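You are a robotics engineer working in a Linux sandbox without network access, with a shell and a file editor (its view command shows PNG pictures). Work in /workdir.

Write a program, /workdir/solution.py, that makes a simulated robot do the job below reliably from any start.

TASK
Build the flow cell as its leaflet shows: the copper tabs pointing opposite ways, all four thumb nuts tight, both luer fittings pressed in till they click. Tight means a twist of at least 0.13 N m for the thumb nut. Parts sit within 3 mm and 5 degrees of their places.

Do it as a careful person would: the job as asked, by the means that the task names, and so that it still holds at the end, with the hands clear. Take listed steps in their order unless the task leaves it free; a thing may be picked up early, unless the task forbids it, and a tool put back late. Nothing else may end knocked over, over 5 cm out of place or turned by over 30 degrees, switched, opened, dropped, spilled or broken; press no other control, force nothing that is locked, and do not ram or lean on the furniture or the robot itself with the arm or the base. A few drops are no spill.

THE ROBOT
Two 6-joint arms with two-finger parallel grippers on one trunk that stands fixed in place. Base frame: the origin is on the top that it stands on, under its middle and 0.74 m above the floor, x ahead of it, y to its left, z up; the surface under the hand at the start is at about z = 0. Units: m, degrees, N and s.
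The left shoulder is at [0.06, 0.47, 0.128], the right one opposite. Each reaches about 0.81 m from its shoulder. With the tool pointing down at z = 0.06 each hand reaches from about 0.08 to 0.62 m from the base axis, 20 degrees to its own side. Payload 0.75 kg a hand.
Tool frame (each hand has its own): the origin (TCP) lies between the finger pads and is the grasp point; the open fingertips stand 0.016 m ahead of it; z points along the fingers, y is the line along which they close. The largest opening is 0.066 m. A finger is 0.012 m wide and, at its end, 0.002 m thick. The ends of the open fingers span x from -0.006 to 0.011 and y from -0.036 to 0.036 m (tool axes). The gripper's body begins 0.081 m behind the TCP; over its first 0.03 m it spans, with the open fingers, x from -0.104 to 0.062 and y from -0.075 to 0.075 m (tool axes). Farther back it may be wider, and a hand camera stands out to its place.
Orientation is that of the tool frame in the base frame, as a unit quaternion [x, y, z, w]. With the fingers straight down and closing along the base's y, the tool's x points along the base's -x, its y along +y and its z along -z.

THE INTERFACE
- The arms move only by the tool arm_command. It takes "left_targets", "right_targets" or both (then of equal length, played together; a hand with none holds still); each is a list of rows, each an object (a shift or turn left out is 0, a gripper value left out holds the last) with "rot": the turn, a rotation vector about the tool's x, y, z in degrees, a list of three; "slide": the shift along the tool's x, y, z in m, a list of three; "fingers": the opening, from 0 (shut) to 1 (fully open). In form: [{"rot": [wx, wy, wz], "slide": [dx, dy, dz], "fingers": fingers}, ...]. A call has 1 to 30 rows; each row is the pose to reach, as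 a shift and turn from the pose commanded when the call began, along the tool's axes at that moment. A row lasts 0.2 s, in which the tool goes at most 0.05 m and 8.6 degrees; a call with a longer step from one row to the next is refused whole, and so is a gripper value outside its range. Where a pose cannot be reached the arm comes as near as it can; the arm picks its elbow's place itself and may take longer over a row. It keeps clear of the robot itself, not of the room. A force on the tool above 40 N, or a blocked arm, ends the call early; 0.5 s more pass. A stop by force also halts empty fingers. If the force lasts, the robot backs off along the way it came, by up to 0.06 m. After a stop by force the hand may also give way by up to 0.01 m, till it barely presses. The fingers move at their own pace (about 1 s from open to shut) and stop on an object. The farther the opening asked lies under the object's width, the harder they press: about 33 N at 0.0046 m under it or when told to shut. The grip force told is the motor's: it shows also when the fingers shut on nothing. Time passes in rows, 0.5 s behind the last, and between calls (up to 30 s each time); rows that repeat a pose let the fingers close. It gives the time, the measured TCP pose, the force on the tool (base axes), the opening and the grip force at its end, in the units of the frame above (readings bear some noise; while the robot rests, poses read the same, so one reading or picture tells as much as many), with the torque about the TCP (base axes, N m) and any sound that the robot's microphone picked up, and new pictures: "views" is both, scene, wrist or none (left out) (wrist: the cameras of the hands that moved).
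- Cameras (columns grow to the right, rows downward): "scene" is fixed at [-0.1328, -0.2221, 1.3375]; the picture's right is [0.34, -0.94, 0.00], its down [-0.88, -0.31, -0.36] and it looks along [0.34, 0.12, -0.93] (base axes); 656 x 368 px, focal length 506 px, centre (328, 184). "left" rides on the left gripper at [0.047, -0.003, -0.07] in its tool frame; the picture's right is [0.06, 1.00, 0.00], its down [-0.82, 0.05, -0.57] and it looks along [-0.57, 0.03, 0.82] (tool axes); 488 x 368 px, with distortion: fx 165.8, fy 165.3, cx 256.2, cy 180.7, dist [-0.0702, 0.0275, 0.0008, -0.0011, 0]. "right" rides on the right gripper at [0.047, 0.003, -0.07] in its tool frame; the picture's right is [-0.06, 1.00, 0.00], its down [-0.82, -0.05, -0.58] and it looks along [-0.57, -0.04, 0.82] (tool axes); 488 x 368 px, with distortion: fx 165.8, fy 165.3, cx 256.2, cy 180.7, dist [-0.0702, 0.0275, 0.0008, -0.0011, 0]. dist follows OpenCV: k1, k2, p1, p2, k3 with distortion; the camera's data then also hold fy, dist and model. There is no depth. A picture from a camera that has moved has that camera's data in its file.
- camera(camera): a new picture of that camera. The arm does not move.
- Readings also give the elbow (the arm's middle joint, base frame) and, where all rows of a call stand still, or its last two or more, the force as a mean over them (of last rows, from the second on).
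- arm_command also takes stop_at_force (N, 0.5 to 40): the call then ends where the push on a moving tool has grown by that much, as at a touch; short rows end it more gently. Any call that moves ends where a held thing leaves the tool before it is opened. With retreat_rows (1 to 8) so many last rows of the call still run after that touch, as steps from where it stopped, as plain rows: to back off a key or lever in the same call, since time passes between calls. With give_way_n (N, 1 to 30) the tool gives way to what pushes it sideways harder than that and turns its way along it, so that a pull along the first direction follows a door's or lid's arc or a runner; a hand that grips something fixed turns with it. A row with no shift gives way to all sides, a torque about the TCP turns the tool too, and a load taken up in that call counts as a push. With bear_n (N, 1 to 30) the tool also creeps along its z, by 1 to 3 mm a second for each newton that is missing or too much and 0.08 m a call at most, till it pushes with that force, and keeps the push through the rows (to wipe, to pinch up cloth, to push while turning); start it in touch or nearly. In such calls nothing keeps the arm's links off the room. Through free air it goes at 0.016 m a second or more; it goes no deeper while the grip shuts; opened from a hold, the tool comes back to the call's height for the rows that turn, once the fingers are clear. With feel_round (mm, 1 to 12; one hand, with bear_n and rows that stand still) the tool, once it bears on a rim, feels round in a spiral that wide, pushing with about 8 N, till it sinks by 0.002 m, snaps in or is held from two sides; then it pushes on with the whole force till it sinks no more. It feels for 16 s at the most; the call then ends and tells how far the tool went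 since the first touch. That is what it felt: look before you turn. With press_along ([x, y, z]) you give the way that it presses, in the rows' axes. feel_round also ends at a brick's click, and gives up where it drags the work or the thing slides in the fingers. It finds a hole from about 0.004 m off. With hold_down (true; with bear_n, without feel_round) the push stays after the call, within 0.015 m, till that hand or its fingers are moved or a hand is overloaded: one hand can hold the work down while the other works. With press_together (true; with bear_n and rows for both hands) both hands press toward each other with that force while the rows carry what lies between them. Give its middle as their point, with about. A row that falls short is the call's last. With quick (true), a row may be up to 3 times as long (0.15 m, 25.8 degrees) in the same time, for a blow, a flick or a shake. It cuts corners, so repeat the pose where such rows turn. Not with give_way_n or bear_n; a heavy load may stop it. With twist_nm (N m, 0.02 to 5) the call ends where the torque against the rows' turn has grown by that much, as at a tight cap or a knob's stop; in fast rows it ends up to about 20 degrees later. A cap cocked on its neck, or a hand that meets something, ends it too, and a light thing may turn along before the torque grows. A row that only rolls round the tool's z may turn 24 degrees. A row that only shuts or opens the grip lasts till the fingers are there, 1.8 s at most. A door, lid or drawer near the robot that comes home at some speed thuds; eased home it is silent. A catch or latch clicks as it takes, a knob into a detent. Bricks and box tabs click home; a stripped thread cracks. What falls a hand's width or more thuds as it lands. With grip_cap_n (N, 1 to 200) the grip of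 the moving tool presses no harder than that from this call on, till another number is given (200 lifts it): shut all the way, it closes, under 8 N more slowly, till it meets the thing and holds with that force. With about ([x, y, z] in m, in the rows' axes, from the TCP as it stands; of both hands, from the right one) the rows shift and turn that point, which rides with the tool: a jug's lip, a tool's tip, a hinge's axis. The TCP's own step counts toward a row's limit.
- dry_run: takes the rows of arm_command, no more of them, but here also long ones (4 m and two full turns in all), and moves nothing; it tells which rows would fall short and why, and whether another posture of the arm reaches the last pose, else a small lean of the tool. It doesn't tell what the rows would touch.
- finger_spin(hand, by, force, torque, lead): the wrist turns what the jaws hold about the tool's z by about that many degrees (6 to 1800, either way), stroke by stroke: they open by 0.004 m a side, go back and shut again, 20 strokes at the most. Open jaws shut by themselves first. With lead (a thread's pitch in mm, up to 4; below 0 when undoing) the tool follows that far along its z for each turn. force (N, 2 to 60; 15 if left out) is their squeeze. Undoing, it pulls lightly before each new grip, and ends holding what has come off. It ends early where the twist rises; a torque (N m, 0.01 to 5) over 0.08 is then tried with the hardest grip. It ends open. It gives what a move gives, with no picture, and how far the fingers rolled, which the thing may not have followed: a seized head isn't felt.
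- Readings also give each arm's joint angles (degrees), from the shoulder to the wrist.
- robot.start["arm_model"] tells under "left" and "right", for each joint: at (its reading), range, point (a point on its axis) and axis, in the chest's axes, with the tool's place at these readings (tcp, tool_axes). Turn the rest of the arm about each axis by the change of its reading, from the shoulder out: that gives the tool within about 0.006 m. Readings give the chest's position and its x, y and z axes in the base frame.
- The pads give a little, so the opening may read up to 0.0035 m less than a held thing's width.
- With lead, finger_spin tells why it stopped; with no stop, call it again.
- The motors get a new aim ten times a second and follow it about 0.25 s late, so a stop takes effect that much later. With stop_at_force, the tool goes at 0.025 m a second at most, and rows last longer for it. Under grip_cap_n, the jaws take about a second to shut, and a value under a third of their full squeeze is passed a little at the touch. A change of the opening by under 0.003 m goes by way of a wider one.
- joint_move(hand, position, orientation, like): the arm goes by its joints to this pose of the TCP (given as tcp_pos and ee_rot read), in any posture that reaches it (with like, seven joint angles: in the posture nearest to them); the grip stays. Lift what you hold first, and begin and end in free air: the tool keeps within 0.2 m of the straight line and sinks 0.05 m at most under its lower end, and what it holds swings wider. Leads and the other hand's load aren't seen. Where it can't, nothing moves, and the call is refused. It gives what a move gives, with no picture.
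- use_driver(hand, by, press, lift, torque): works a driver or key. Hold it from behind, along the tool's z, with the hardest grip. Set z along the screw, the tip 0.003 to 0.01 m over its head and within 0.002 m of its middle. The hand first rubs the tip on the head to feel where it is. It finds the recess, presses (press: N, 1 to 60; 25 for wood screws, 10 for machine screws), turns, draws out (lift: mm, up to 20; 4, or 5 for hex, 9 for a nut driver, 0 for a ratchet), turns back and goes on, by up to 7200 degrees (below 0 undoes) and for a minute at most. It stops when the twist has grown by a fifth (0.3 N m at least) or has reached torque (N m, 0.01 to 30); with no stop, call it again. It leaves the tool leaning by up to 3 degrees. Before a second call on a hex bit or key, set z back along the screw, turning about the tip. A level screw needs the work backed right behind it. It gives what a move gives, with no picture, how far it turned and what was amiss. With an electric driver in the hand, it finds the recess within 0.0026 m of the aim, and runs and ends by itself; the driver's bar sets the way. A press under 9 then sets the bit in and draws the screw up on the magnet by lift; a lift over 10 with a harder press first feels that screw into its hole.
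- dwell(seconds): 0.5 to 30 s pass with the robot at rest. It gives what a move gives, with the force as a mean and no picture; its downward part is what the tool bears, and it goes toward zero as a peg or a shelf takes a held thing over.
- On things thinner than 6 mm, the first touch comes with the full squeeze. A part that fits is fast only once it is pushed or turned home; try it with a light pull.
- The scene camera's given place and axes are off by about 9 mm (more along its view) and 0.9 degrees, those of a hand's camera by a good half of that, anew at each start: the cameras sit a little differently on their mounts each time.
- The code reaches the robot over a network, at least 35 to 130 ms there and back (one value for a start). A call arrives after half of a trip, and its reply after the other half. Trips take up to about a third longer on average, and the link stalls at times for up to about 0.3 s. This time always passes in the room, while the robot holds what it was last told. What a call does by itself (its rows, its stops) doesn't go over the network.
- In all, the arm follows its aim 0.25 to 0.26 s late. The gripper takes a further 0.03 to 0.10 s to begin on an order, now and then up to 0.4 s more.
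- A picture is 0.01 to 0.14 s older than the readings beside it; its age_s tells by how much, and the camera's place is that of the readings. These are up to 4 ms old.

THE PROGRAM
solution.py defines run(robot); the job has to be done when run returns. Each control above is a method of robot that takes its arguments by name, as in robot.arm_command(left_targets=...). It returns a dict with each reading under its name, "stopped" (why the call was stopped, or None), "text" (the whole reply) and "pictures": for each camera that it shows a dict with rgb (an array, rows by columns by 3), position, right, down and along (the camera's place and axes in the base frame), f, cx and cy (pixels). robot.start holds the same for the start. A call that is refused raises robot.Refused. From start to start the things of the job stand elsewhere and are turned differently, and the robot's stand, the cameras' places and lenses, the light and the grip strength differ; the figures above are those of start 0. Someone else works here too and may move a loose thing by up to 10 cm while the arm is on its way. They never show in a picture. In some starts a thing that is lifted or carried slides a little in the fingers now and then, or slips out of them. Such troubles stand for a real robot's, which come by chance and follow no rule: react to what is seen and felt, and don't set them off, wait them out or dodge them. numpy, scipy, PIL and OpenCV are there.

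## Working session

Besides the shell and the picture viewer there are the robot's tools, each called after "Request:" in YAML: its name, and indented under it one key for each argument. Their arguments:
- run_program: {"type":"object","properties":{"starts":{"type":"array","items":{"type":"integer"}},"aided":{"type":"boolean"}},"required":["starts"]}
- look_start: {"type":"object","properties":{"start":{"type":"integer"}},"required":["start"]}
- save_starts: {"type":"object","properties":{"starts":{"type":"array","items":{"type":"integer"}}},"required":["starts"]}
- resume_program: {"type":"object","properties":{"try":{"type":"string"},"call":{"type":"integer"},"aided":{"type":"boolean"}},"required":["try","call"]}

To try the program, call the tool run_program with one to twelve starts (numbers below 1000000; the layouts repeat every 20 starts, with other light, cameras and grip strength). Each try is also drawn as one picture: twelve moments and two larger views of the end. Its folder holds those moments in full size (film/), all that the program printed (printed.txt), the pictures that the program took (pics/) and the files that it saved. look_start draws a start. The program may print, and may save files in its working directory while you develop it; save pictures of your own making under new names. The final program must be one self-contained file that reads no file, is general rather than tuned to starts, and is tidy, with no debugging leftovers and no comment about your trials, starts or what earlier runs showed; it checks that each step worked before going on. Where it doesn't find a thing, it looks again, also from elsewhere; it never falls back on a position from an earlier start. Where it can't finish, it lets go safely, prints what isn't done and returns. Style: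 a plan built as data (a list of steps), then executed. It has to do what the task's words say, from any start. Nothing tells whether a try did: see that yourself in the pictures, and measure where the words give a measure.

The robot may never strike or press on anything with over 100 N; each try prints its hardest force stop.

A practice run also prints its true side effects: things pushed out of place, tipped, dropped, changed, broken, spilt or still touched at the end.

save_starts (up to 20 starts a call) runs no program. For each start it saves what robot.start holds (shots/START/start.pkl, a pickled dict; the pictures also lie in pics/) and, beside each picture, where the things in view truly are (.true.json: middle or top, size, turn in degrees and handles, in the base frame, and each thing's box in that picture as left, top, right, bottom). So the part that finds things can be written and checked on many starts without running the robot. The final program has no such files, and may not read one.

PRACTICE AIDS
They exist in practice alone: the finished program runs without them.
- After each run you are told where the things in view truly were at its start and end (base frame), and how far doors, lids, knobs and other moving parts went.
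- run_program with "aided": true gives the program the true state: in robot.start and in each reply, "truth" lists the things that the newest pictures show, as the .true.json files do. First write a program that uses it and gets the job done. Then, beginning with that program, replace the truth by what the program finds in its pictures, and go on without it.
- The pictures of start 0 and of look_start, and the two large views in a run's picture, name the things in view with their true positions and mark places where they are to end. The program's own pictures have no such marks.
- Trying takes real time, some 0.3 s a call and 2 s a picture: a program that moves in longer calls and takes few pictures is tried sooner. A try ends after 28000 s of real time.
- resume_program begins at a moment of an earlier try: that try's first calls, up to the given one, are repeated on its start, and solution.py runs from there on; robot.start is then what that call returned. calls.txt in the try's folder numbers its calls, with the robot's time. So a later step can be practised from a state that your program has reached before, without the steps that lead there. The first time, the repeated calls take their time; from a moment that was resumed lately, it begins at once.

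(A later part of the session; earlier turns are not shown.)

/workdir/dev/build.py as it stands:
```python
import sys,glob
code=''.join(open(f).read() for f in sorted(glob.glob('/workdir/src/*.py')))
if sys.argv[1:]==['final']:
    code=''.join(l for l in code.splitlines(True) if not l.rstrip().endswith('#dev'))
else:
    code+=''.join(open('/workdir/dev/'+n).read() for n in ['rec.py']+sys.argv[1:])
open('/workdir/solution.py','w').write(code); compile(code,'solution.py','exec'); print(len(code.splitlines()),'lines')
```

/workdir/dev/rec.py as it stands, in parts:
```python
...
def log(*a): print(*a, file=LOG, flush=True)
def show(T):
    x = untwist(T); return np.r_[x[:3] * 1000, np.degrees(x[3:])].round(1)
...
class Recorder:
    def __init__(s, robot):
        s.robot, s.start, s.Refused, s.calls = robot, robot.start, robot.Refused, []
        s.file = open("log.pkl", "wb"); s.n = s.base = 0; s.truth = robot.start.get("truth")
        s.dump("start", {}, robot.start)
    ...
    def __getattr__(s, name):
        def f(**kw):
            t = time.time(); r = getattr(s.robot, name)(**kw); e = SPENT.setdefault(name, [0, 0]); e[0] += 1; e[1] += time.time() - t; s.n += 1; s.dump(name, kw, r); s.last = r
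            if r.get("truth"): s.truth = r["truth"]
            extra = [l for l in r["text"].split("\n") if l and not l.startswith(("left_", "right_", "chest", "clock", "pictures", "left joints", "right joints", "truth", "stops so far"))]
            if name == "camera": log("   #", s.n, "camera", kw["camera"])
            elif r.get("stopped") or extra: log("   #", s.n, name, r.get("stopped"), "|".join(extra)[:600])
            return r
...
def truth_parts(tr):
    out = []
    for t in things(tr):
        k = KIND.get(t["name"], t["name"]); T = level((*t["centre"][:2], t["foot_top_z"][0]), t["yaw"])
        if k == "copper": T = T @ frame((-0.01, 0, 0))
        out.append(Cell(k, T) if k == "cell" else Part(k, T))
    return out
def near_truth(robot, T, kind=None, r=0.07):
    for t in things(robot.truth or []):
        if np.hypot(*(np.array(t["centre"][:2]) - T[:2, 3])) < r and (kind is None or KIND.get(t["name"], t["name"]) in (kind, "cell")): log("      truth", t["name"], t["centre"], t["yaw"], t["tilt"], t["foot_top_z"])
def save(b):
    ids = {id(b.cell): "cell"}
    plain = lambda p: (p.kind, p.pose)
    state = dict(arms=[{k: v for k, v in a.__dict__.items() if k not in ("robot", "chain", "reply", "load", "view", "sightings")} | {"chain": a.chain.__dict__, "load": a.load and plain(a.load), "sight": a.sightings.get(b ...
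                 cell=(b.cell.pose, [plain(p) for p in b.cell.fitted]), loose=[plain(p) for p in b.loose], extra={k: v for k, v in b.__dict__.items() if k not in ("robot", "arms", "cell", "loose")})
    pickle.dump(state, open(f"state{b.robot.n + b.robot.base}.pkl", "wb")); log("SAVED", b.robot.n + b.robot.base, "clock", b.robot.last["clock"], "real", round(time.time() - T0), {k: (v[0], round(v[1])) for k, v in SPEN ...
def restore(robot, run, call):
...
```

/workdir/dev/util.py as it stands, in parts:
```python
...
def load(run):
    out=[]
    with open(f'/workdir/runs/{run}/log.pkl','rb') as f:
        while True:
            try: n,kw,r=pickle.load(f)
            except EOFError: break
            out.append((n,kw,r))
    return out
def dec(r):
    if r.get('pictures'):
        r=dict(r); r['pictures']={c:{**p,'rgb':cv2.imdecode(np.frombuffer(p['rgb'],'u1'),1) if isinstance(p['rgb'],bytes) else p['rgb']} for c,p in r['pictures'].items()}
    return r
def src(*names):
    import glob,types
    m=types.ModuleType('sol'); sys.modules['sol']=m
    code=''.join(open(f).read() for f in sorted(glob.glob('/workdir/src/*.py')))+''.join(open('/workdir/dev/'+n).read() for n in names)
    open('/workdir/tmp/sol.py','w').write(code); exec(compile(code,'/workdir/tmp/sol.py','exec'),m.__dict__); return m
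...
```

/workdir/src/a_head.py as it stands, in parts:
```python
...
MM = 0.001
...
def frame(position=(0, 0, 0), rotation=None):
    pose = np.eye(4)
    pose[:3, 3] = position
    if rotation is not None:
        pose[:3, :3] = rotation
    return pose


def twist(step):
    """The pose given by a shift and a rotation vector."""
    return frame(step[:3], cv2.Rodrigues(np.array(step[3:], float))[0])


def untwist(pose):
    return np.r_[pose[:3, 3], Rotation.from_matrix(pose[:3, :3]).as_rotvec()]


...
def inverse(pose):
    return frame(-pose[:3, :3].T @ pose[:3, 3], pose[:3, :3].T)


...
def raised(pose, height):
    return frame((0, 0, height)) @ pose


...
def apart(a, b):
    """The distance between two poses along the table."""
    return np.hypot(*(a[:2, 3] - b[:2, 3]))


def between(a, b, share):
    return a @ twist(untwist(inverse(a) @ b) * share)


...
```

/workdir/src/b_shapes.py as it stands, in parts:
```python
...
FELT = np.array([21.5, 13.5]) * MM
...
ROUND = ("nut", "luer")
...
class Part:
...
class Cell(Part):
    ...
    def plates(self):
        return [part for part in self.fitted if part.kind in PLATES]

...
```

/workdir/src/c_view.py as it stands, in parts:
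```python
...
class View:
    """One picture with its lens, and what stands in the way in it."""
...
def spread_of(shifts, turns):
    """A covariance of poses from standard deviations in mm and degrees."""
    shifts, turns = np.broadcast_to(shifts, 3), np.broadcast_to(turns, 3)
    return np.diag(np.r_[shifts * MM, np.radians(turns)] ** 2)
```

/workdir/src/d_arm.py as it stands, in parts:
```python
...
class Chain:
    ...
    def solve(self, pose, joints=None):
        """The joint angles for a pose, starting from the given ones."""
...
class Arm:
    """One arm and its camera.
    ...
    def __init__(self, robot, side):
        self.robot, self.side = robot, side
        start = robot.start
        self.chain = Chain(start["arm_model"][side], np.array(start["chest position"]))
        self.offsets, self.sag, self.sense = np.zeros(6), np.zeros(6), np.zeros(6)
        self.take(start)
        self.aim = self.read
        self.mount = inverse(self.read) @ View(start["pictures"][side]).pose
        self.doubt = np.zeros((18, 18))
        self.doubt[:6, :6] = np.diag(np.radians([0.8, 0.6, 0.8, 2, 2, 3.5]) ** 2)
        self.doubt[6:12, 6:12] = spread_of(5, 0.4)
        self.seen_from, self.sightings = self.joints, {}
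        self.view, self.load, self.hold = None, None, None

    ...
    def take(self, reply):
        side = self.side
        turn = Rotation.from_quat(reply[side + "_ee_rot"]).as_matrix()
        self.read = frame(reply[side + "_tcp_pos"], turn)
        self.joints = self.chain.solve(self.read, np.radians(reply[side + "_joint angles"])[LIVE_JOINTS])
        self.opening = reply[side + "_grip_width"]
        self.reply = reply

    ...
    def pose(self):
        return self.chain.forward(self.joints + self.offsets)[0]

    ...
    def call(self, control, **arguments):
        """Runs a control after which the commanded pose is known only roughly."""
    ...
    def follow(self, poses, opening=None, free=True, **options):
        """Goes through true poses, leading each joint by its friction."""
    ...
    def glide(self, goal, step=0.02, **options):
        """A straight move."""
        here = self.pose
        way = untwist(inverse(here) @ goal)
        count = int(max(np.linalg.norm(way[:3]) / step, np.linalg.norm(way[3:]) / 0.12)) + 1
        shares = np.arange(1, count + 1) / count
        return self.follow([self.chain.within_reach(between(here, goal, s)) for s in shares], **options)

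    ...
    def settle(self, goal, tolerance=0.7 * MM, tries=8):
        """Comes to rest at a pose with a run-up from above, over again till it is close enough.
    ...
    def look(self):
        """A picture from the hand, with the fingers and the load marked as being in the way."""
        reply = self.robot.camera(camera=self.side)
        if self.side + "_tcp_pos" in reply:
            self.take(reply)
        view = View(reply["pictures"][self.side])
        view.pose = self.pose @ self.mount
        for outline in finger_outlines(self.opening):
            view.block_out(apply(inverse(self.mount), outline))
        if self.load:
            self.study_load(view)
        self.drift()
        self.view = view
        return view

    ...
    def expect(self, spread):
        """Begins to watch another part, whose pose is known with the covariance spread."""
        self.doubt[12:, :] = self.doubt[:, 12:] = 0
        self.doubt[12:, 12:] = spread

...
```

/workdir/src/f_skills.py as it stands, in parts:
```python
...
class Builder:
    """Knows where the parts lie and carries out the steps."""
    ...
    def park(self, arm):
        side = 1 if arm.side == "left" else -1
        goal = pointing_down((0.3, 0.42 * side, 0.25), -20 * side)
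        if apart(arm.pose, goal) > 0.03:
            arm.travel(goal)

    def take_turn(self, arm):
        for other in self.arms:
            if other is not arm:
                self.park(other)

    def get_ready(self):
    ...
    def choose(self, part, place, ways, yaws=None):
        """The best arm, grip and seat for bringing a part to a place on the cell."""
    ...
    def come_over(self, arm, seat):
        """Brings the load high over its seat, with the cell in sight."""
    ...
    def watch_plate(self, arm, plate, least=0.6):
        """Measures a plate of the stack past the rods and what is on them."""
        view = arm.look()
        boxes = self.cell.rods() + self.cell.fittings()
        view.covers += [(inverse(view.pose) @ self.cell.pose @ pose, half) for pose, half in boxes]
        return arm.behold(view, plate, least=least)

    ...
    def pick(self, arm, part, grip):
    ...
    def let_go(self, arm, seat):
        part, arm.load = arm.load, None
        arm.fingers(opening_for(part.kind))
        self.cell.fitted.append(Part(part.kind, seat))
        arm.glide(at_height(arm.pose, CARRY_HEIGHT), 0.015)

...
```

```bash
cd /workdir && python3 - <<'E'
p='/workdir/dev/rec.py'; s=open(p).read()
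s=s.replace('s.last = r\n','s.clock = r.get("clock", getattr(s, "_c", 0)); s._c = s.clock\n').replace('b.robot.last["clock"]','b.robot.clock').replace('s.n = s.base = 0;','s.n = s.base = s._c = s.clock = 0;')
s=s.replace('log("   #", s.n, name, r.get("stopped"), "|".join(extra)[:600])','log("   #", s.n, name, "|".join(extra)[:600])')
open(p,'w').write(s)
p='/workdir/src/d_arm.py'; s=open(p).read()
s=s.replace('''        reply = self.robot.camera(camera=self.side)
        if self.side + "_tcp_pos" in reply:
            self.take(reply)
        view = View(reply["pictures"][self.side])
        view.pose = self.pose @ self.mount
''','''        view = View(self.robot.camera(camera=self.side)["pictures"][self.side])
        self.read = view.pose @ inverse(self.stated_mount)
        self.joints = self.chain.solve(self.read, self.joints)
        view.pose = self.pose @ self.mount
''')
s=s.replace('''        self.mount = inverse(self.read) @ View(start["pictures"][side]).pose
''','''        self.mount = self.stated_mount = inverse(self.read) @ View(start["pictures"][side]).pose
''')
open(p,'w').write(s)
E
cd dev; python3 - <<'E'
from util import *
m=src(); np.set_printoptions(precision=2,suppress=True,linewidth=200)
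L=load('009_start0')
class R: start=dec(L[0][2])
A={s:m.Arm(R,s) for s in('left','right')}; D=[]
for i,(n,kw,r) in enumerate(L[1:120],1):
    if n!='camera':
        for a in A.values(): a.take(r)
    elif kw['camera']!='scene':
        a=A[kw['camera']]; v=m.View(dec(r)['pictures'][a.side]); x=m.untwist(m.inverse(a.read)@v.pose@m.inverse(a.mount)); D.append(np.r_[x[:3]*1e3,np.degrees(x[3:])])
D=np.array(D); print(D.mean(0),D.std(0),abs(D).max(0)); print(r.keys() if 0 else {k:v for k,v in L[9][2]['pictures']['left'].items() if k!='rgb'})
E
cd ..; cat > dev/e3.py <<'E'

def run(robot):
    robot = Recorder(robot)
    b = Builder(robot); b.get_ready()
    robot.camera(camera="scene")
    parts = truth_parts(robot.truth); b.cell = [p for p in parts if p.kind == "cell"][0]; b.loose = [p for p in parts if p.kind != "cell"]
    for kind in ("copper", "graphite", "gasket", "frame", "membrane", "frame", "felt", "gasket", "graphite", "copper", "end plate"):
        for attempt in range(3):
            try:
                (b.inlay if kind == "felt" else b.stack)(kind)
                save(b); break
            except Trouble as t:
                log("TROUBLE", t); print("TROUBLE", t); save(b)
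                if not isinstance(t, Dropped): return
                for a in b.arms: b.park(a)
                robot.camera(camera="scene"); near_truth(robot, b.cell.pose, kind, 1)
                b.loose = [p for p in truth_parts(robot.truth) if apart(p.pose, b.cell.pose) > 0.03]
E
python3 dev/build.py e3.py
```

```text
[ 0.14 -0.26 -0.02 -0.04  0.01  0.05] [0.3  0.6  0.19 0.05 0.06 0.06] [0.68 1.49 0.44 0.16 0.14 0.17]
{'position': array([0.22, 0.29, 0.18]), 'right': array([ 0.98,  0.18, -0.01]), 'down': array([ 0.13, -0.69,  0.71]), 'along': array([ 0.12, -0.7 , -0.7 ]), 'f': 165.8, 'cx': 256.2, 'cy': 180.7, 'fy': 165.3, 'dist': array([-0.07,  0.03,  0.  , -0.  ,  0.  ]), 'model': 'radial', 'age_s': 0.088, 'tag': (9, 'left')}
1153 lines
```

Request:
run_program:
  starts: [1,2]
  aided: true

```text
start 1: the program ran to its end; ended at 339 s after 234 calls; force stops 0; side effects: fc felt is still touched; picture: runs/011_start1/film.png
truly, at the start (base frame, m): cell base middle [0.239, -0.125, 0.041], turned -89.0 degrees; copper collector middle [0.234, 0.219, 0.016], turned 70.0 degrees; graphite electrode middle [0.26, -0.275, 0.018], turned -90.0 degrees; gasket middle [0.273, 0.062, 0.016], turned -110.0 degrees; flow frame middle [0.188, 0.092, 0.019], turned -110.0 degrees; membrane plate middle [0.26, -0.4, 0.016], turned -90.0 degrees; flow frame middle [0.35, -0.275, 0.019], turned -90.0 degrees; gasket middle [0.4, 0.149, 0.016], turned -110.0 degrees; graphite electrode middle [0.357, 0.031, 0.018], turned -110.0 degrees; copper collector middle [0.35, -0.41, 0.016], turned -90.0 degrees; end plate middle [0.315, 0.179, 0.02], turned -110.0 degrees; carbon felt block middle [0.44, -0.275, 0.019], turned -90.0 degrees; thumb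 nut middle [0.395, -0.177, 0.008], turned 164.0 degrees; thumb nut middle [0.465, -0.164, 0.008], turned 155.0 degrees; thumb nut middle [0.319, -0.175, 0.008], turned 44.0 degrees; thumb nut middle [0.365, -0.112, 0.008], turned 125.0 degrees
truly, at the end (base frame, m): cell base middle [0.239, -0.125, 0.041], turned -89.0 degrees; copper collector middle [0.234, 0.219, 0.016], turned 70.0 degrees; graphite electrode middle [0.239, -0.125, 0.029], turned -89.0 degrees; gasket middle [0.239, -0.125, 0.032], turned -89.0 degrees; flow frame middle [0.239, -0.125, 0.047], turned -89.0 degrees; membrane plate middle [0.239, -0.125, 0.042], turned -89.0 degrees; flow frame middle [0.24, -0.124, 0.037], turned -88.0 degrees; gasket middle [0.4, 0.149, 0.016], turned -110.0 degrees; graphite electrode middle [0.357, 0.031, 0.018], turned -110.0 degrees; copper collector middle [0.239, -0.135, 0.025], turned -89.0 degrees; end plate middle [0.315, 0.179, 0.02], turned -110.0 degrees; carbon felt block middle [0.238, -0.125, 0.065], turned -89.0 degrees; thumb nut middle [0.395, -0.177, 0.008], turned 164.0 degrees; thumb nut middle [0.465, -0.164, 0.008], turned 155.0 degrees; thumb nut middle [0.319, -0.175, 0.008], turned 44.0 degrees; thumb nut middle [0.365, -0.112, 0.008], turned 125.0 degrees
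TROUBLE the felt won't go into the window

start 2: the program ran to its end; ended at 487 s after 349 calls; force stops 0; side effects: fc felt is still touched; picture: runs/011_start2/film.png
truly, at the start (base frame, m): cell base middle [0.297, -0.04, 0.041], turned -94.0 degrees; copper collector middle [0.288, 0.243, 0.016], turned 88.0 degrees; graphite electrode middle [0.165, -0.179, 0.018], turned -93.0 degrees; gasket middle [0.373, 0.104, 0.016], turned -92.0 degrees; flow frame middle [0.283, 0.108, 0.019], turned -92.0 degrees; membrane plate middle [0.158, -0.304, 0.016], turned -93.0 degrees; flow frame middle [0.254, -0.184, 0.019], turned -93.0 degrees; gasket middle [0.468, 0.225, 0.016], turned -92.0 degrees; graphite electrode middle [0.462, 0.1, 0.018], turned -92.0 degrees; copper collector middle [0.247, -0.319, 0.016], turned -93.0 degrees; end plate middle [0.378, 0.229, 0.02], turned -92.0 degrees; carbon felt block middle [0.344, -0.189, 0.019], turned -93.0 degrees; thumb nut middle [0.175, -0.01, 0.008], turned 165.0 degrees; thumb nut middle [0.424, -0.052, 0.008], turned -76.0 degrees; thumb nut middle [0.144, 0.11, 0.008], turned -83.0 degrees; thumb nut middle [0.43, 0.002, 0.008], turned 177.0 degrees
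truly, at the end (base frame, m): cell base middle [0.297, -0.04, 0.041], turned -94.0 degrees; copper collector middle [0.288, 0.243, 0.016], turned 88.0 degrees; graphite electrode middle [0.297, -0.04, 0.029], turned -94.0 degrees; gasket middle [0.297, -0.039, 0.032], turned -94.0 degrees; flow frame middle [0.298, -0.039, 0.047], turned -95.0 degrees; membrane plate middle [0.298, -0.039, 0.042], turned -95.0 degrees; flow frame middle [0.297, -0.039, 0.037], turned -95.0 degrees; gasket middle [0.468, 0.225, 0.016], turned -92.0 degrees; graphite electrode middle [0.462, 0.1, 0.018], turned -92.0 degrees; copper collector middle [0.296, -0.05, 0.025], turned -95.0 degrees; end plate middle [0.378, 0.229, 0.02], turned -92.0 degrees; carbon felt block middle [0.3, -0.035, 0.062], turned -95.0 degrees; thumb nut middle [0.175, -0.01, 0.008], turned 165.0 degrees; thumb nut middle [0.424, -0.052, 0.008], turned -76.0 degrees; thumb nut middle [0.144, 0.11, 0.008], turned -83.0 degrees; thumb nut middle [0.43, 0.002, 0.008], turned 177.0 degrees
TROUBLE the felt won't go into the window
```

```bash
cd /workdir; for R in $(ls -d runs/* | tail -2); do echo $R; grep -E "STEP|miss|thread|inlaid|down|SAVED|NOT|grope|TROUBLE|arm_command" $R/trace.txt | cut -c1-200; done
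```

```text
runs/011_start1
STEP copper right 0.17 tilt 0 call 7
   miss [ 0.8 -1.  -1.6  0.1 -0.1  0. ]
   miss [ 0.4 -0.8 -0.7  0.  -0.2  0. ]
   threaded? [ 0.4 -0.3 47.3  0.2  0.6  0. ] [0.1, -0.1, 2.8]
   down [-0.2  1.   8.9  0.1  0.1  0.5] [0.9, -0.5, 3.3]
SAVED 34 clock 51.4 real 55 {'arm_command': (22, 38), 'camera': (12, 13)}
STEP graphite right 0.12 tilt 0 call 34
   miss [ 0.7 -1.8 -0.7  0.1 -0.1  0.1]
   miss [ 0.6 -0.7 -0.5 -0.1 -0.2  0.1]
   threaded? [ 0.4  0.1 46.2  0.4  1.2  0.2] [2.2, 0.5, 2.7]
   down [ 0.2  0.9  6.4  0.5  0.2 -0.3] [1.5, 1.3, 2.1]
SAVED 57 clock 84.2 real 89 {'arm_command': (38, 63), 'camera': (19, 20)}
STEP gasket right 0.42 tilt 10 call 57
   miss [ 0.1 -0.6  1.6 -0.2  0.1 -0.1]
   threaded? [ 0.7 -0.7 41.   0.   0.2  0.2] [0.0, 1.1, 3.5]
   down [-0.4  0.7 13.   0.1  0.1  0.3] [0.5, -0.8, 2.6]
SAVED 79 clock 117.5 real 123 {'arm_command': (54, 90), 'camera': (25, 26)}
STEP frame right 0.14 tilt 0 call 79
   miss [ 0.5 -0.7 -0.2  0.3  0.1  0.1]
   threaded? [ 1.   0.2 39.1  0.4  0.1  0.1] [-0.7, 0.9, 2.6]
   down [-0.4  1.9  2.9  0.3 -0.1  0.2] [0.4, 0.6, 0.9]
SAVED 97 clock 142.9 real 151 {'arm_command': (66, 110), 'camera': (31, 31)}
STEP membrane right 0.16 tilt 0 call 97
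   miss [ 0.8 -1.6 -0.5  0.1  0.1  0.1]
   miss [ 0.3 -1.7 -0.2 -0.  -0.   0.1]
   miss [ 0.3 -1.  -0.8  0.1  0.2 -0. ]
   miss [ 1.  -0.9 -0.1 -0.2  0.3  0.1]
   threaded? [-0.6 -0.  30.  -0.1 -0.4 -0.1] [0.1, 0.7, 3.3]
   down [-0.8  1.1  9.5  0.   0.1  0.1] [2.3, 2.1, 2.1]
SAVED 127 clock 186.1 real 198 {'arm_command': (87, 147), 'camera': (40, 40)}
STEP frame right 0.47 tilt 20 call 127
   miss [ 0.5 -0.9  0.7  0.1  0.  -0.2]
   miss [ 0.2 -0.9 -0.2  0.1  0.   0.1]
   threaded? [ 0.3  0.3 30.6  0.3  0.5 -0.2] [-0.8, 2.1, 2.1]
   down [-0.3  1.1  5.6  0.2  0.5 -0.2] [0.3, 1.3, 2.7]
SAVED 150 clock 218.4 real 234 {'arm_command': (103, 173), 'camera': (47, 48)}
STEP felt right 0.15 tilt 0 call 150
   miss [ 1.6 -0.6 -0.4  0.4  0.3 -0.6]
   miss [ 1.  -1.3 -0.4 -0.1 -0.1 -0.2]
   miss [ 1.1 -0.6 -0.4  0.2  0.4  0.1]
   miss [ 0.5 -0.7  0.3  0.1 -0.6  0.5]
   inlaid? [-0.4 -0.6  7.7  0.5  0.7  0.4] [-2.2, -2.6, 18.5]
   miss [ 0.2 -1.7 -1.  -0.4  0.6  0.5]
   miss [-0.3 -1.7 -1.6 -0.3  0.2  0.1]
   miss [ 0.2 -0.9  0.4 -0.4 -0.4  0.4]
   miss [ 1.  -0.9  0.8 -0.3  0.1 -0. ]
   inlaid? [ 1.6 -1.1  8.1 -0.3  1.  -0. ] [-1.9, -0.5, 16.3]
   miss [ 0.4 -0.6 -0.9 -0.1 -0.3  0.1]
   inlaid? [ 1.2 -0.8  8.9 -0.1  0.8  0.3] [-3.4, -3.5, 21.1]
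   miss [-0.7 -1.3 -1.6 -0.  -1.  -0.2]
   miss [ 0.4 -1.3 -0.4 -0.1 -0.2  0.4]
   miss [ 0.6 -1.7 -1.1 -0.   0.9 -0.4]
   miss [ 0.7 -1.5  0.6 -0.1 -0.1  0.1]
   inlaid? [ 0.4 -1.3  8.2  0.2  0.4  0.1] [-2.0, -3.0, 16.2]
TROUBLE the felt won't go into the window
SAVED 234 clock 338.7 real 366 {'arm_command': (166, 284), 'camera': (68, 66)}
runs/011_start2
STEP copper right 0.12 tilt 0 call 7
   miss [ 0.4  2.  -1.2 -0.1  0.   0.2]
   miss [-0.5  1.4  0.9  0.1 -0.1  0.1]
   miss [-0.4  1.7  1.1 -0.1 -0.   0.1]
   miss [ 0.5  1.4  0.5  0.1 -0.1  0.2]
   threaded? [-0.7  3.1 57.3  0.2 -0.3 -0.4] [1.0, 1.1, 13.3]
   miss [ 0.   1.4 -0.5 -0.2 -0.5 -0.2]
   miss [-0.   1.6  1.  -0.1  0.2  0.1]
   miss [ 0.7  0.9  1.4  0.  -0.1  0. ]
   miss [0.1 1.4 0.2 0.3 0.3 0.2]
   threaded? [-0.5  3.  57.1  0.4 -0.4 -0. ] [1.4, 0.2, 14.4]
   miss [ 0.5  1.6  1.2 -0.2  0.1 -0. ]
   miss [ 0.7  1.8  0.2 -0.   0.  -0.1]
   miss [ 0.3  1.9  1.   0.1 -0.1  0.4]
   miss [-0.   1.3  1.1 -0.1 -0.1  0.2]
   threaded? [ 0.  -0.4 47.9  0.1  0.1 -0.2] [0.3, -0.6, 1.3]
   down [-0.3 -1.5  6.7  0.1 -0.1 -0. ] [0.3, 1.1, 1.4]
SAVED 77 clock 102.7 real 113 {'arm_command': (53, 83), 'camera': (24, 23)}
STEP graphite right 0.07 tilt 0 call 77
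   miss [ 0.9  2.3  0.1 -0.2 -0.   0.2]
   miss [ 0.5  2.   0.4 -0.1 -0.3  0.1]
   miss [-0.1  1.   0.1  0.1 -0.  -0.3]
   miss [-0.3  1.5 -0.3  0.1 -0.2  0. ]
   threaded? [-1.2  1.9 54.9  0.2  0.5  0.1] [1.4, 0.7, 12.8]
   miss [ 0.6  1.6  0.6  0.1  0.1 -0.1]
   miss [ 0.4  1.4 -1.7  0.2  0.   0. ]
   miss [ 0.   1.8 -0.7 -0.1  0.1 -0. ]
   miss [-0.7  1.4  1.8  0.2 -0.2  0.1]
   threaded? [-0.1 -1.  45.6 -0.4  1.2  0.7] [-0.6, -0.6, 1.2]
   down [-0.1 -1.6  5.2 -0.2 -0.1  0.4] [0.3, -0.4, 3.6]
SAVED 130 clock 175.6 real 189 {'arm_command': (92, 144), 'camera': (38, 35)}
STEP gasket left 0.39 tilt 10 call 130
   miss [-0.3  0.3 -0.7  0.2 -0.3  0.2]
   threaded? [-0.5  0.2 40.9 -0.2 -0.3  0.1] [0.0, 0.0, 1.8]
   down [ 0.  -0.1 12.8 -0.1 -0.3  0. ] [-0.3, -0.4, 2.0]
SAVED 156 clock 215.9 real 227 {'arm_command': (110, 174), 'camera': (46, 42)}
STEP frame right 0.09 tilt 0 call 156
   miss [ 0.6  0.3 -0.8  0.   0.   0.2]
   threaded? [ 0.5 -0.5 38.7 -0.2 -0.3  0.3] [-1.4, 0.3, 2.6]
   down [ 0.4 -2.2  2.4 -0.2 -0.4  0.2] [-1.7, -0.4, 3.2]
SAVED 178 clock 249.3 real 260 {'arm_command': (126, 200), 'camera': (52, 47)}
STEP membrane right 0.09 tilt 0 call 178
   miss [ 0.9  1.4  0.3 -0.1  0.1 -0.2]
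   miss [-0.9  1.6 -1.8 -0.4 -0.1  0.2]
   miss [-0.4  0.6 -0.5  0.4  0.1 -0.1]
   threaded? [-0.8  2.  39.4  0.3  0.7 -0.1] [0.9, 1.6, 13.6]
   miss [-0.3  2.  -1.1 -0.6  0.1 -0.1]
   miss [ 0.1  1.8 -0.3 -0.  -0.   0.1]
   miss [ 0.2  1.8  0.7  0.3 -0.1  0.2]
   miss [ 0.2  0.8 -0.1 -0.   0.2 -0. ]
   threaded? [ 0.5 -0.5 33.1 -0.1  0.  -0. ] [-0.1, 0.0, 2.3]
   down [ 0.5 -1.9 10.3 -0.2 -0.3 -0.1] [-0.4, -1.3, 4.2]
SAVED 219 clock 302.8 real 319 {'arm_command': (154, 246), 'camera': (65, 58)}
STEP frame left 0.37 tilt 10 call 219
   miss [-1.9  0.2  3.6  0.   0.   0.1]
   miss [ 0.4 -0.1 -0.3  0.2 -0.1  0. ]
   threaded? [ 0.6  0.3 31.3  0.  -0.2 -0. ] [-0.4, -0.2, 2.7]
   down [ 0.3  0.7  2.8  0.  -0.1 -0.1] [-0.3, -2.1, 1.7]
SAVED 245 clock 340.9 real 350 {'arm_command': (173, 270), 'camera': (72, 63)}
STEP felt right 0.11 tilt 0 call 245
   miss [-1.7  1.1  0.5 -0.4 -0.2  0.4]
   miss [-0.3  1.5  1.6  0.1 -0.7 -0.4]
   miss [ 0.6  1.4  0.7 -0.1 -0.6  0.1]
   miss [ 0.   1.4  0.9 -0.2 -0.3 -0.1]
   inlaid? [-0.5  1.8 10.5  0.7 -1.1 -0.3] [-0.2, -0.5, 14.0]
   miss [ 0.7  2.   1.6  0.1 -0.6 -0.1]
   miss [ 0.   1.5 -0.4 -0.2  0.1  0.4]
   miss [-0.8  1.2  1.3 -0.6  0.8  0.4]
   miss [ 0.3  1.4 -0.2  0.2  0.1 -0.3]
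   inlaid? [ 0.1  1.4 10.4  0.5  0.   0.1] [0.2, -0.8, 13.8]
   miss [ 0.1  1.6  0.3  0.2 -0.6 -0. ]
   miss [-0.   2.3  1.8  0.4 -1.2 -0.5]
   miss [-0.6  0.8 -0.3 -1.1  0.8  1.3]
   miss [-0.6  1.4  0.4  0.2 -0.1 -0.5]
   inlaid? [-1.   1.5 10.9  0.8  0.3 -0.1] [0.1, 0.2, 15.3]
   miss [ 0.7  1.5  1.1 -0.3  0.6  0.3]
   miss [-0.3  1.3 -0.5 -0.   0.1 -0. ]
   miss [-0.4  1.2  0.2 -0.3  0.5  0.2]
   miss [ 0.4  1.4 -0.   0.2  0.   0.1]
   inlaid? [-1.   1.4 10.5  0.7 -0.2 -0.4] [-1.1, -2.4, 16.9]
TROUBLE the felt won't go into the window
SAVED 349 clock 487.0 real 513 {'arm_command': (253, 410), 'camera': (96, 82)}
```

```bash
cd /workdir/dev && cat > t3.py <<'E'
from util import *
m=src()
np.set_printoptions(precision=2,suppress=True,linewidth=200)
L=load(sys.argv[1]); lo,hi=int(sys.argv[2]),int(sys.argv[3])
class R: start=dec(L[0][2])
A={s:m.Arm(R,s) for s in('left','right')}
t0=0
for i,(n,kw,r) in enumerate(L[1:],1):
    if n=='camera' and kw['camera']!='scene' and lo<=i<=hi:
        a=A[kw['camera']]; p=dec(r)['pictures'][a.side]; v=m.View(p); T=v.pose@m.inverse(a.mount); j=a.chain.solve(T,a.joints)
        print(i,'   cam',r['taken'] if 0 else '',p['age_s'],'dq',np.degrees(j-a.joints),'q-c',np.degrees(j-a.chain.solve(a.aim,a.joints)),'dp',(T[:3,3]-a.read[:3,3])*1e3)
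    for s,a in A.items():
        rows=kw.get(s+'_targets')
        if not rows: continue
        j0=a.joints; c0=a.chain.solve(a.aim,a.joints)
        a.take(r); aims=[a.aim@m.twist(np.r_[x.get('slide',(0,0,0)),np.radians(x.get('rot',(0,0,0)))]) for x in rows]
        a.aim=a.read if r['stopped'] else aims[-1]
        c=a.chain.solve(a.aim,a.joints); cm=a.chain.solve(aims[0],a.joints)
        if lo<=i<=hi: print(i,s[0],len(rows),'dt',round(r['clock']-t0,1),'q',np.degrees(a.joints),'q-c',np.degrees(a.joints-c),'run',np.degrees(c-cm))
    t0=r.get('clock',t0)
E
python3 t3.py 011_start2 20 60
```

```text
20 r 6 dt 2.0 q [ 61.44  30.42  70.99  -2.95  79.81 -25.71] q-c [ 0.37 -0.02 -0.49 -0.34  0.46  0.27] run [-1.2   1.7   2.11  0.9  -1.87 -1.26]
21 r 6 dt 1.7 q [ 61.7   30.9   70.19  -3.27  79.89 -25.4 ] q-c [ 0.55  0.31 -1.1  -0.67  0.55  0.44] run [-1.2   1.7   2.11  0.9  -1.87 -1.26]
22 r 6 dt 1.8 q [ 61.3   30.85  70.56  -2.84  79.78 -25.7 ] q-c [ 0.2   0.35 -0.92 -0.35  0.47  0.18] run [-1.2   1.7   2.11  0.9  -1.87 -1.26]
23 r 6 dt 1.8 q [ 61.63  30.74  70.76  -3.35  79.63 -25.27] q-c [ 0.46  0.3  -0.75 -0.84  0.31  0.57] run [-1.2   1.7   2.11  0.9  -1.87 -1.26]
24 r 6 dt 1.7 q [ 61.59  30.59  71.02  -3.24  79.48 -25.33] q-c [ 0.44  0.17 -0.48 -0.83  0.11  0.57] run [-1.2   1.7   2.11  0.9  -1.87 -1.26]
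25    cam  0.046 dq [-0.15  0.15 -0.28  0.03  0.18 -0.28] q-c [ 0.29  0.32 -0.76 -0.81  0.29  0.3 ] dp [ 1.35 -0.12  0.16]
26 r 6 dt 1.9 q [ 61.75  30.66  70.44  -3.34  80.03 -25.17] q-c [ 0.49  0.29 -1.04 -0.68  0.6   0.44] run [-1.2   1.7   2.11  0.9  -1.87 -1.23]
27    cam  0.027 dq [-0.21  0.13 -0.21  0.    0.16 -0.14] q-c [ 0.28  0.42 -1.25 -0.67  0.77  0.3 ] dp [ 1.7  -0.6  -0.01]
28 r 6 dt 2.2 q [ 61.36  30.58  71.03  -2.87  79.48 -25.46] q-c [ 0.24  0.28 -0.7  -0.37  0.21  0.23] run [-1.2   1.7   2.1   0.9  -1.87 -1.24]
29 r 6 dt 1.8 q [ 61.76  30.33  71.4   -3.35  79.41 -25.13] q-c [ 0.48  0.04 -0.17 -0.64 -0.08  0.41] run [-1.2   1.7   2.1   0.9  -1.87 -1.24]
30 r 6 dt 1.7 q [ 61.56  30.6   70.53  -3.41  80.14 -25.19] q-c [ 0.34  0.23 -0.82 -0.78  0.52  0.4 ] run [-1.2   1.7   2.1   0.9  -1.87 -1.24]
31 r 6 dt 1.8 q [ 61.54  30.23  71.2   -3.09  79.73 -25.25] q-c [ 0.31 -0.13 -0.21 -0.52  0.19  0.35] run [-1.2   1.7   2.1   0.9  -1.87 -1.24]
32 r 6 dt 1.8 q [ 61.62  30.59  70.52  -3.23  79.98 -25.32] q-c [ 0.38  0.15 -0.79 -0.64  0.43  0.28] run [-1.2   1.7   2.1   0.9  -1.87 -1.24]
33    cam  0.025 dq [-0.18  0.11 -0.22  0.02  0.14 -0.15] q-c [ 0.2   0.26 -1.02 -0.62  0.57  0.13] dp [ 1.48 -0.32  0.18]
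34 r 6 dt 1.9 q [ 61.63  30.31  71.08  -3.27  79.59 -25.28] q-c [ 0.36 -0.04 -0.39 -0.58  0.17  0.19] run [-1.2   1.7   2.11  0.9  -1.87 -1.23]
35    cam  0.019 dq [-0.17  0.15 -0.29  0.    0.21 -0.2 ] q-c [ 0.19  0.11 -0.68 -0.58  0.37 -0.01] dp [ 1.54 -0.26  0.22]
36 r 6 dt 2.0 q [ 61.47  30.77  71.77  -3.17  78.05 -24.9 ] q-c [ 0.25 -0.46 -1.39 -0.61  1.16 -0.13] run [ 0.09  0.63  1.52  0.1  -2.15  0.22]
37    cam  0.033 dq [-0.23  0.02 -0.1   0.13  0.05 -0.23] q-c [ 0.02 -0.44 -1.49 -0.48  1.21 -0.36] dp [ 1.48 -0.56  0.35]
38 r 5 dt 1.8 q [ 61.22  30.32  68.4   -2.99  82.31 -24.59] q-c [ 0.34  1.65  0.3  -0.53  0.03  0.14] run [ 0.   -0.72 -2.43  0.    3.15 -0.01]
39 r 6 dt 1.7 q [ 61.51  30.17  71.51  -2.9   78.95 -25.13] q-c [ 0.46  0.23 -0.76 -0.76  0.48 -0.15] run [-1.2   1.7   2.09  0.9  -1.87  1.26]
40    cam  0.047 dq [-0.21  0.11 -0.21  0.07  0.11 -0.22] q-c [ 0.25  0.34 -0.98 -0.69  0.59 -0.37] dp [ 1.58 -0.3   0.13]
41 r 6 dt 2.0 q [ 61.32  29.72  72.32  -2.8   77.82 -25.3 ] q-c [ 0.3   0.2  -0.56 -0.69  0.07 -0.17] run [-1.2   1.7   2.09  0.9  -1.86  1.26]
42 r 6 dt 1.7 q [ 61.56  29.76  72.2   -2.8   78.28 -25.08] q-c [ 0.45  0.27 -0.61 -0.67  0.29  0.1 ] run [-1.2   1.7   2.09  0.9  -1.86  1.26]
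43 r 6 dt 1.8 q [ 61.44  29.65  72.1   -2.76  78.21 -25.45] q-c [ 0.37  0.19 -0.71 -0.62  0.28 -0.17] run [-1.2   1.7   2.09  0.9  -1.86  1.26]
44    cam  0.038 dq [-0.24  0.08 -0.17  0.11  0.12 -0.26] q-c [ 0.13  0.27 -0.88 -0.52  0.39 -0.43] dp [ 1.64 -0.58  0.14]
45 r 6 dt 1.9 q [ 61.48  29.76  72.03  -2.46  78.32 -25.23] q-c [ 0.42  0.27 -0.75 -0.32  0.32  0.03] run [-1.2   1.7   2.09  0.9  -1.86  1.26]
46 r 6 dt 1.8 q [ 61.57  29.99  71.46  -3.01  78.84 -25.53] q-c [ 0.54  0.53 -1.42 -0.63  0.9  -0.18] run [-1.2   1.7   2.09  0.9  -1.86  1.26]
47 r 6 dt 1.8 q [ 61.27  29.63  72.7   -2.95  78.17 -25.4 ] q-c [ 0.29  0.27 -0.42 -0.63  0.45 -0.1 ] run [-1.2   1.7   2.09  0.9  -1.86  1.26]
48 r 6 dt 1.7 q [ 61.39  29.48  72.37  -2.94  78.29 -25.38] q-c [ 0.37  0.1  -0.61 -0.66  0.55 -0.09] run [-1.2   1.7   2.09  0.9  -1.86  1.26]
49 r 6 dt 1.8 q [ 61.49  29.49  72.23  -2.83  78.39 -25.3 ] q-c [ 0.46  0.06 -0.7  -0.59  0.67 -0.02] run [-1.2   1.7   2.09  0.9  -1.86  1.26]
50    cam  0.03 dq [-0.16  0.08 -0.12 -0.03 -0.01 -0.2 ] q-c [ 0.3   0.13 -0.82 -0.61  0.66 -0.22] dp [ 1.56 -0.27 -0.05]
51 r 6 dt 2.1 q [ 61.17  29.53  72.35  -2.54  78.   -25.67] q-c [ 0.14  0.1  -0.65 -0.28  0.43 -0.38] run [-1.2   1.7   2.09  0.9  -1.86  1.26]
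52 r 6 dt 1.7 q [ 61.56  29.39  72.68  -3.1   77.64 -25.32] q-c [ 0.33 -0.13 -0.25 -0.63 -0.02 -0.24] run [-1.2   1.7   2.09  0.9  -1.86  1.26]
53    cam  0.042 dq [-0.19  0.17 -0.32  0.12  0.18 -0.29] q-c [ 0.15  0.04 -0.56 -0.51  0.16 -0.53] dp [1.41 0.03 0.16]
54 r 6 dt 2.0 q [ 61.35  29.72  73.53  -2.88  76.02 -25.43] q-c [ 0.14 -0.74 -0.94 -0.49  0.68 -0.4 ] run [ 0.08  0.77  1.25  0.1  -1.74  0.25]
55    cam  0.026 dq [-0.17  0.05 -0.13  0.04  0.07 -0.17] q-c [-0.03 -0.7  -1.07 -0.45  0.75 -0.57] dp [ 1.35 -0.39  0.27]
56 r 5 dt 1.8 q [ 61.33  28.91  70.58  -2.77  80.   -25.41] q-c [ 0.42  1.33  0.61 -0.39 -0.16 -0.07] run [ 0.   -0.75 -2.39  0.    3.14 -0.  ]
57 r 6 dt 1.7 q [ 61.49  28.84  73.47  -2.43  76.82 -25.59] q-c [ 0.53 -0.04 -0.38 -0.62  0.32 -0.17] run [-1.2   1.7   2.07  0.9  -1.86  1.23]
58 r 6 dt 1.8 q [ 61.2   29.15  73.39  -2.09  76.47 -25.7 ] q-c [ 0.42  0.21 -0.45 -0.4   0.08 -0.22] run [-1.2   1.7   2.07  0.9  -1.86  1.23]
59 r 6 dt 1.7 q [ 61.18  28.71  73.66  -2.27  76.46 -25.68] q-c [ 0.39 -0.15 -0.21 -0.52  0.   -0.21] run [-1.2   1.7   2.07  0.9  -1.86  1.23]
60    cam  0.044 dq [-0.14  0.07 -0.18 -0.01  0.15 -0.15] q-c [ 0.25 -0.08 -0.39 -0.54  0.15 -0.36] dp [ 1.24 -0.38  0.29]
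```

```bash
cd /workdir/dev && python3 - <<'E'
from util import *
m=src(); np.set_printoptions(precision=2,suppress=True,linewidth=200)
for run in('011_start2','011_start1'):
  L=load(run)
  class R: start=dec(L[0][2])
  A={s:m.Arm(R,s) for s in('left','right')}; D={'left':[],'right':[]}
  for i,(n,kw,r) in enumerate(L[1:],1):
    if n!='camera':
        for a in A.values(): a.take(r)
    elif kw['camera']!='scene':
        a=A[kw['camera']]; v=m.View(dec(r)['pictures'][a.side]); x=m.untwist(m.inverse(a.read)@v.pose@m.inverse(a.mount)); D[a.side].append(np.r_[x[:3]*1e3,np.degrees(x[3:]),np.degrees(a.joints)])
  for s in D:
    d=np.array(D[s]); print(run,s,len(d),d[:,:6].mean(0),d[:,:6].std(0))
  print(np.array(D['right'])[:40:3])
E
```

```text
011_start2 left 16 [ 0.41 -0.19 -0.07 -0.01 -0.06  0.02] [0.15 0.19 0.21 0.05 0.04 0.05]
011_start2 right 79 [ 0.23 -1.39 -0.1  -0.04  0.01 -0.02] [0.17 0.19 0.16 0.05 0.05 0.05]
[[ -0.1   -0.38  -0.16  -0.04   0.05   0.05  11.65 -22.35 108.52   0.44  93.41  -8.52]
 [  0.27  -1.46  -0.34   0.02   0.03  -0.1   41.4   -3.77 137.53  -2.81  47.9  -46.9 ]
 [  0.07  -1.36  -0.1   -0.05   0.04  -0.11  61.59  30.59  71.02  -3.24  79.48 -25.33]
 [  0.2   -1.56  -0.15  -0.03   0.06  -0.02  61.63  30.31  71.08  -3.27  79.59 -25.28]
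 [  0.51  -1.67  -0.06  -0.11  -0.01   0.01  61.44  29.65  72.1   -2.76  78.21 -25.45]
 [  0.33  -1.38  -0.2   -0.03  -0.02   0.01  61.35  29.72  73.53  -2.88  76.02 -25.43]
 [  0.3   -1.43  -0.33  -0.03  -0.02   0.03  61.33  28.92  73.38  -2.57  76.75 -25.88]
 [  0.12  -1.68  -0.32   0.03  -0.02  -0.04  61.45  27.32  69.5   -1.98  82.05 -25.67]
 [  0.18  -1.31  -0.15  -0.09   0.05  -0.01  61.27  30.77  66.5   -2.12  84.54 -25.87]
 [  0.21  -1.36   0.06   0.03   0.    -0.02  61.59  30.83  69.74  -3.11  80.86 -24.6 ]
 [ -0.06  -1.26  -0.14  -0.06   0.12   0.06  61.44  30.26  70.65  -3.04  80.01 -25.05]
 [  0.29  -1.31  -0.1    0.02   0.02   0.02  61.5   30.71  69.64  -2.93  80.88 -25.21]
 [  0.46  -1.25  -0.15  -0.01  -0.04   0.01  56.71   2.49 110.15  -2.76  69.08 -29.88]
 [  0.1   -1.36   0.04  -0.05   0.    -0.13  61.66  30.53  70.01  -3.29  81.09 -24.51]]
011_start1 left 1 [ 0.58 -0.21 -0.14 -0.    0.03  0.06] [0. 0. 0. 0. 0. 0.]
011_start1 right 66 [ 0.51  1.09  0.23 -0.04 -0.08 -0.03] [0.15 0.23 0.22 0.06 0.04 0.05]
[[  0.27   0.57   0.58  -0.03  -0.08   0.02  11.97 -22.12 108.36   0.33  93.56  -8.09]
 [  0.76   1.23   0.28  -0.09  -0.11  -0.09  14.     2.98 128.97   0.95  47.7  -75.71]
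 [  0.66   1.33   0.23  -0.09  -0.1   -0.02  62.92  11.44 101.01   1.21  68.19 -28.71]
 [  0.72   1.04   0.1   -0.09  -0.13  -0.07  63.03   9.85  95.45   1.02  76.1  -29.47]
 [  0.52   1.29   0.21  -0.05  -0.06  -0.09  63.41   9.95  98.65   1.01  71.48 -27.93]
 [  0.42   1.12   0.25  -0.1   -0.14  -0.11  63.24  11.72 102.96   0.38  65.   -28.1 ]
 [  0.53   1.     0.42   0.02  -0.05   0.    68.45  42.3   59.02   1.15  68.52  -1.73]
 [  0.33   1.12   0.17  -0.03  -0.08  -0.02  61.28   5.41 113.36   4.11  50.49 -31.57]
 [  0.57   0.89   0.07  -0.1   -0.1    0.05  34.37   6.53 114.66   1.1   57.97 -55.61]
 [  0.44   1.22   0.31  -0.06  -0.13  -0.08  63.19  10.99 103.14   0.35  65.07 -27.98]
 [  0.36   0.94   0.24  -0.    -0.06  -0.12  19.91 -17.22 143.16   1.76  53.1  -70.21]
 [  0.58   1.24   0.3   -0.02  -0.01  -0.13  63.12  10.26 102.12   0.85  67.16 -28.38]
 [  0.79   1.15   0.38  -0.09  -0.1   -0.08  62.92  11.56 103.58   0.95  64.25 -28.51]
 [  0.65   0.58  -0.06   0.01  -0.05  -0.02  78.38  34.61  72.71  -3.01  52.46  10.2 ]]
```

```bash
cd /workdir && python3 - <<'E'
p='/workdir/src/d_arm.py'; s=open(p).read()
s=s.replace('''        self.read = view.pose @ inverse(self.stated_mount)
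        self.joints = self.chain.solve(self.read, self.joints)
''','').replace("self.mount = self.stated_mount =","self.mount =")
open(p,'w').write(s)
E
cat > dev/e4.py <<'E'

def run(robot):
    robot = Recorder(robot); log(robot.start.keys())
    b = restore(robot, "011_start1", 150); self = b; cell = b.cell; kind = "felt"
    options = [(*self.choose(part, cell.plates()[-1].pose[:3, 3], (0, 180)), part) for part in self.loose if part.kind == kind]
    cost, arm, grip, seat, part = min(options, key=lambda option: option[0])
    self.take_turn(arm); self.pick(arm, part, grip); self.come_over(arm, seat)
    window = Part("frame", cell.pose @ seat)
    arm.expect(spread_of((1, 1, 0.5), (0.3, 0.3, 1)))
    watch = lambda: self.watch_plate(arm, window)
    arm.glide(raised(window.pose, 0.03) @ inverse(arm.hold)); watch()
    def report(tag):
        watch(); log(tag, show(inverse(window.pose) @ arm.pose @ arm.hold), arm.reply[arm.side + "_wrist_force"], "clock", robot.clock); near_truth(robot, cell.pose, kind)
    for off in ((1.2, 0.8), (-1, 1.2)):
        arm.settle(window.pose @ frame((off[0] * MM, off[1] * MM, 0.011)) @ inverse(arm.hold), 0.8 * MM, 3); report("before")
        arm.call("arm_command", **{arm.side + "_targets": [{}] * 3}, bear_n=5, feel_round=3); report("FELT ROUND")
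        arm.glide(raised(arm.pose, 0.02), 0.006)
    for off in ((1, 1), (-1, 1), (-1, -1), (1, -1)):
        corner = frame((*FELT, 0)); lean_in = twist([0, 0, 0, -0.1, 0.09, 0])
        def at(inset, z, share): return window.pose @ frame((off[0] * MM - inset, off[1] * MM - inset, z)) @ corner @ between(np.eye(4), lean_in, share) @ inverse(corner) @ inverse(arm.hold)
        arm.settle(at(2 * MM, 0.011, 1), 1 * MM, 3); report("before")
        arm.follow([at(2 * MM, 0.007, 1), at(2 * MM, 0.004, 1), at(2 * MM, 0.004, 1), at(0, 0.004, 1), at(-2 * MM, 0.004, 1), at(-3 * MM, 0.004, 1), at(-3 * MM, 0.003, .6), at(-3 * MM, 0.002, .3), at(-2 * MM, 0.001, 0), at(-1 * MM, 0.0, 0)], free=False); report("CORNER")
        if off != (1, -1): arm.glide(raised(arm.pose, 0.02), 0.006)
    self.let_go(arm, seat); arm.look(); near_truth(robot, cell.pose, kind); save(b)
E
python3 dev/build.py e4.py
```

```text
1158 lines
```

Request:
resume_program:
  try: "011_start1"
  call: 150
  aided: true

```text
start 1: the program ran to its end; ended at 333 s after 59 calls; force stops 0; side effects: none; picture: runs/012_start1/film.png
truly, at the start (base frame, m): cell base middle [0.239, -0.125, 0.041], turned -89.0 degrees; copper collector middle [0.234, 0.219, 0.016], turned 70.0 degrees; graphite electrode middle [0.26, -0.275, 0.018], turned -90.0 degrees; gasket middle [0.273, 0.062, 0.016], turned -110.0 degrees; flow frame middle [0.188, 0.092, 0.019], turned -110.0 degrees; membrane plate middle [0.26, -0.4, 0.016], turned -90.0 degrees; flow frame middle [0.35, -0.275, 0.019], turned -90.0 degrees; gasket middle [0.4, 0.149, 0.016], turned -110.0 degrees; graphite electrode middle [0.357, 0.031, 0.018], turned -110.0 degrees; copper collector middle [0.35, -0.41, 0.016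], turned -90.0 degrees; end plate middle [0.315, 0.179, 0.02], turned -110.0 degrees; carbon felt block middle [0.44, -0.275, 0.019], turned -90.0 degrees; thumb nut middle [0.395, -0.177, 0.008], turned 164.0 degrees; thumb nut middle [0.465, -0.164, 0.008], turned 155.0 degrees; thumb nut middle [0.319, -0.175, 0.008], turned 44.0 degrees; thumb nut middle [0.365, -0.112, 0.008], turned 125.0 degrees
truly, at the end (base frame, m): cell base middle [0.239, -0.125, 0.041], turned -89.0 degrees; copper collector middle [0.234, 0.219, 0.016], turned 70.0 degrees; graphite electrode middle [0.239, -0.125, 0.029], turned -89.0 degrees; gasket middle [0.239, -0.125, 0.032], turned -89.0 degrees; flow frame middle [0.24, -0.124, 0.047], turned -89.0 degrees; membrane plate middle [0.24, -0.124, 0.042], turned -89.0 degrees; flow frame middle [0.239, -0.124, 0.037], turned -88.0 degrees; gasket middle [0.4, 0.149, 0.016], turned -110.0 degrees; graphite electrode middle [0.357, 0.031, 0.018], turned -110.0 degrees; copper collector middle [0.239, -0.134, 0.025], turned -88.0 degrees; end plate middle [0.315, 0.179, 0.02], turned -110.0 degrees; carbon felt block middle [0.236, -0.129, 0.054], turned -88.0 degrees; thumb nut middle [0.395, -0.177, 0.008], turned 164.0 degrees; thumb nut middle [0.465, -0.164, 0.008], turned 155.0 degrees; thumb nut middle [0.319, -0.175, 0.008], turned 44.0 degrees; thumb nut middle [0.365, -0.112, 0.008], turned 125.0 degrees
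```

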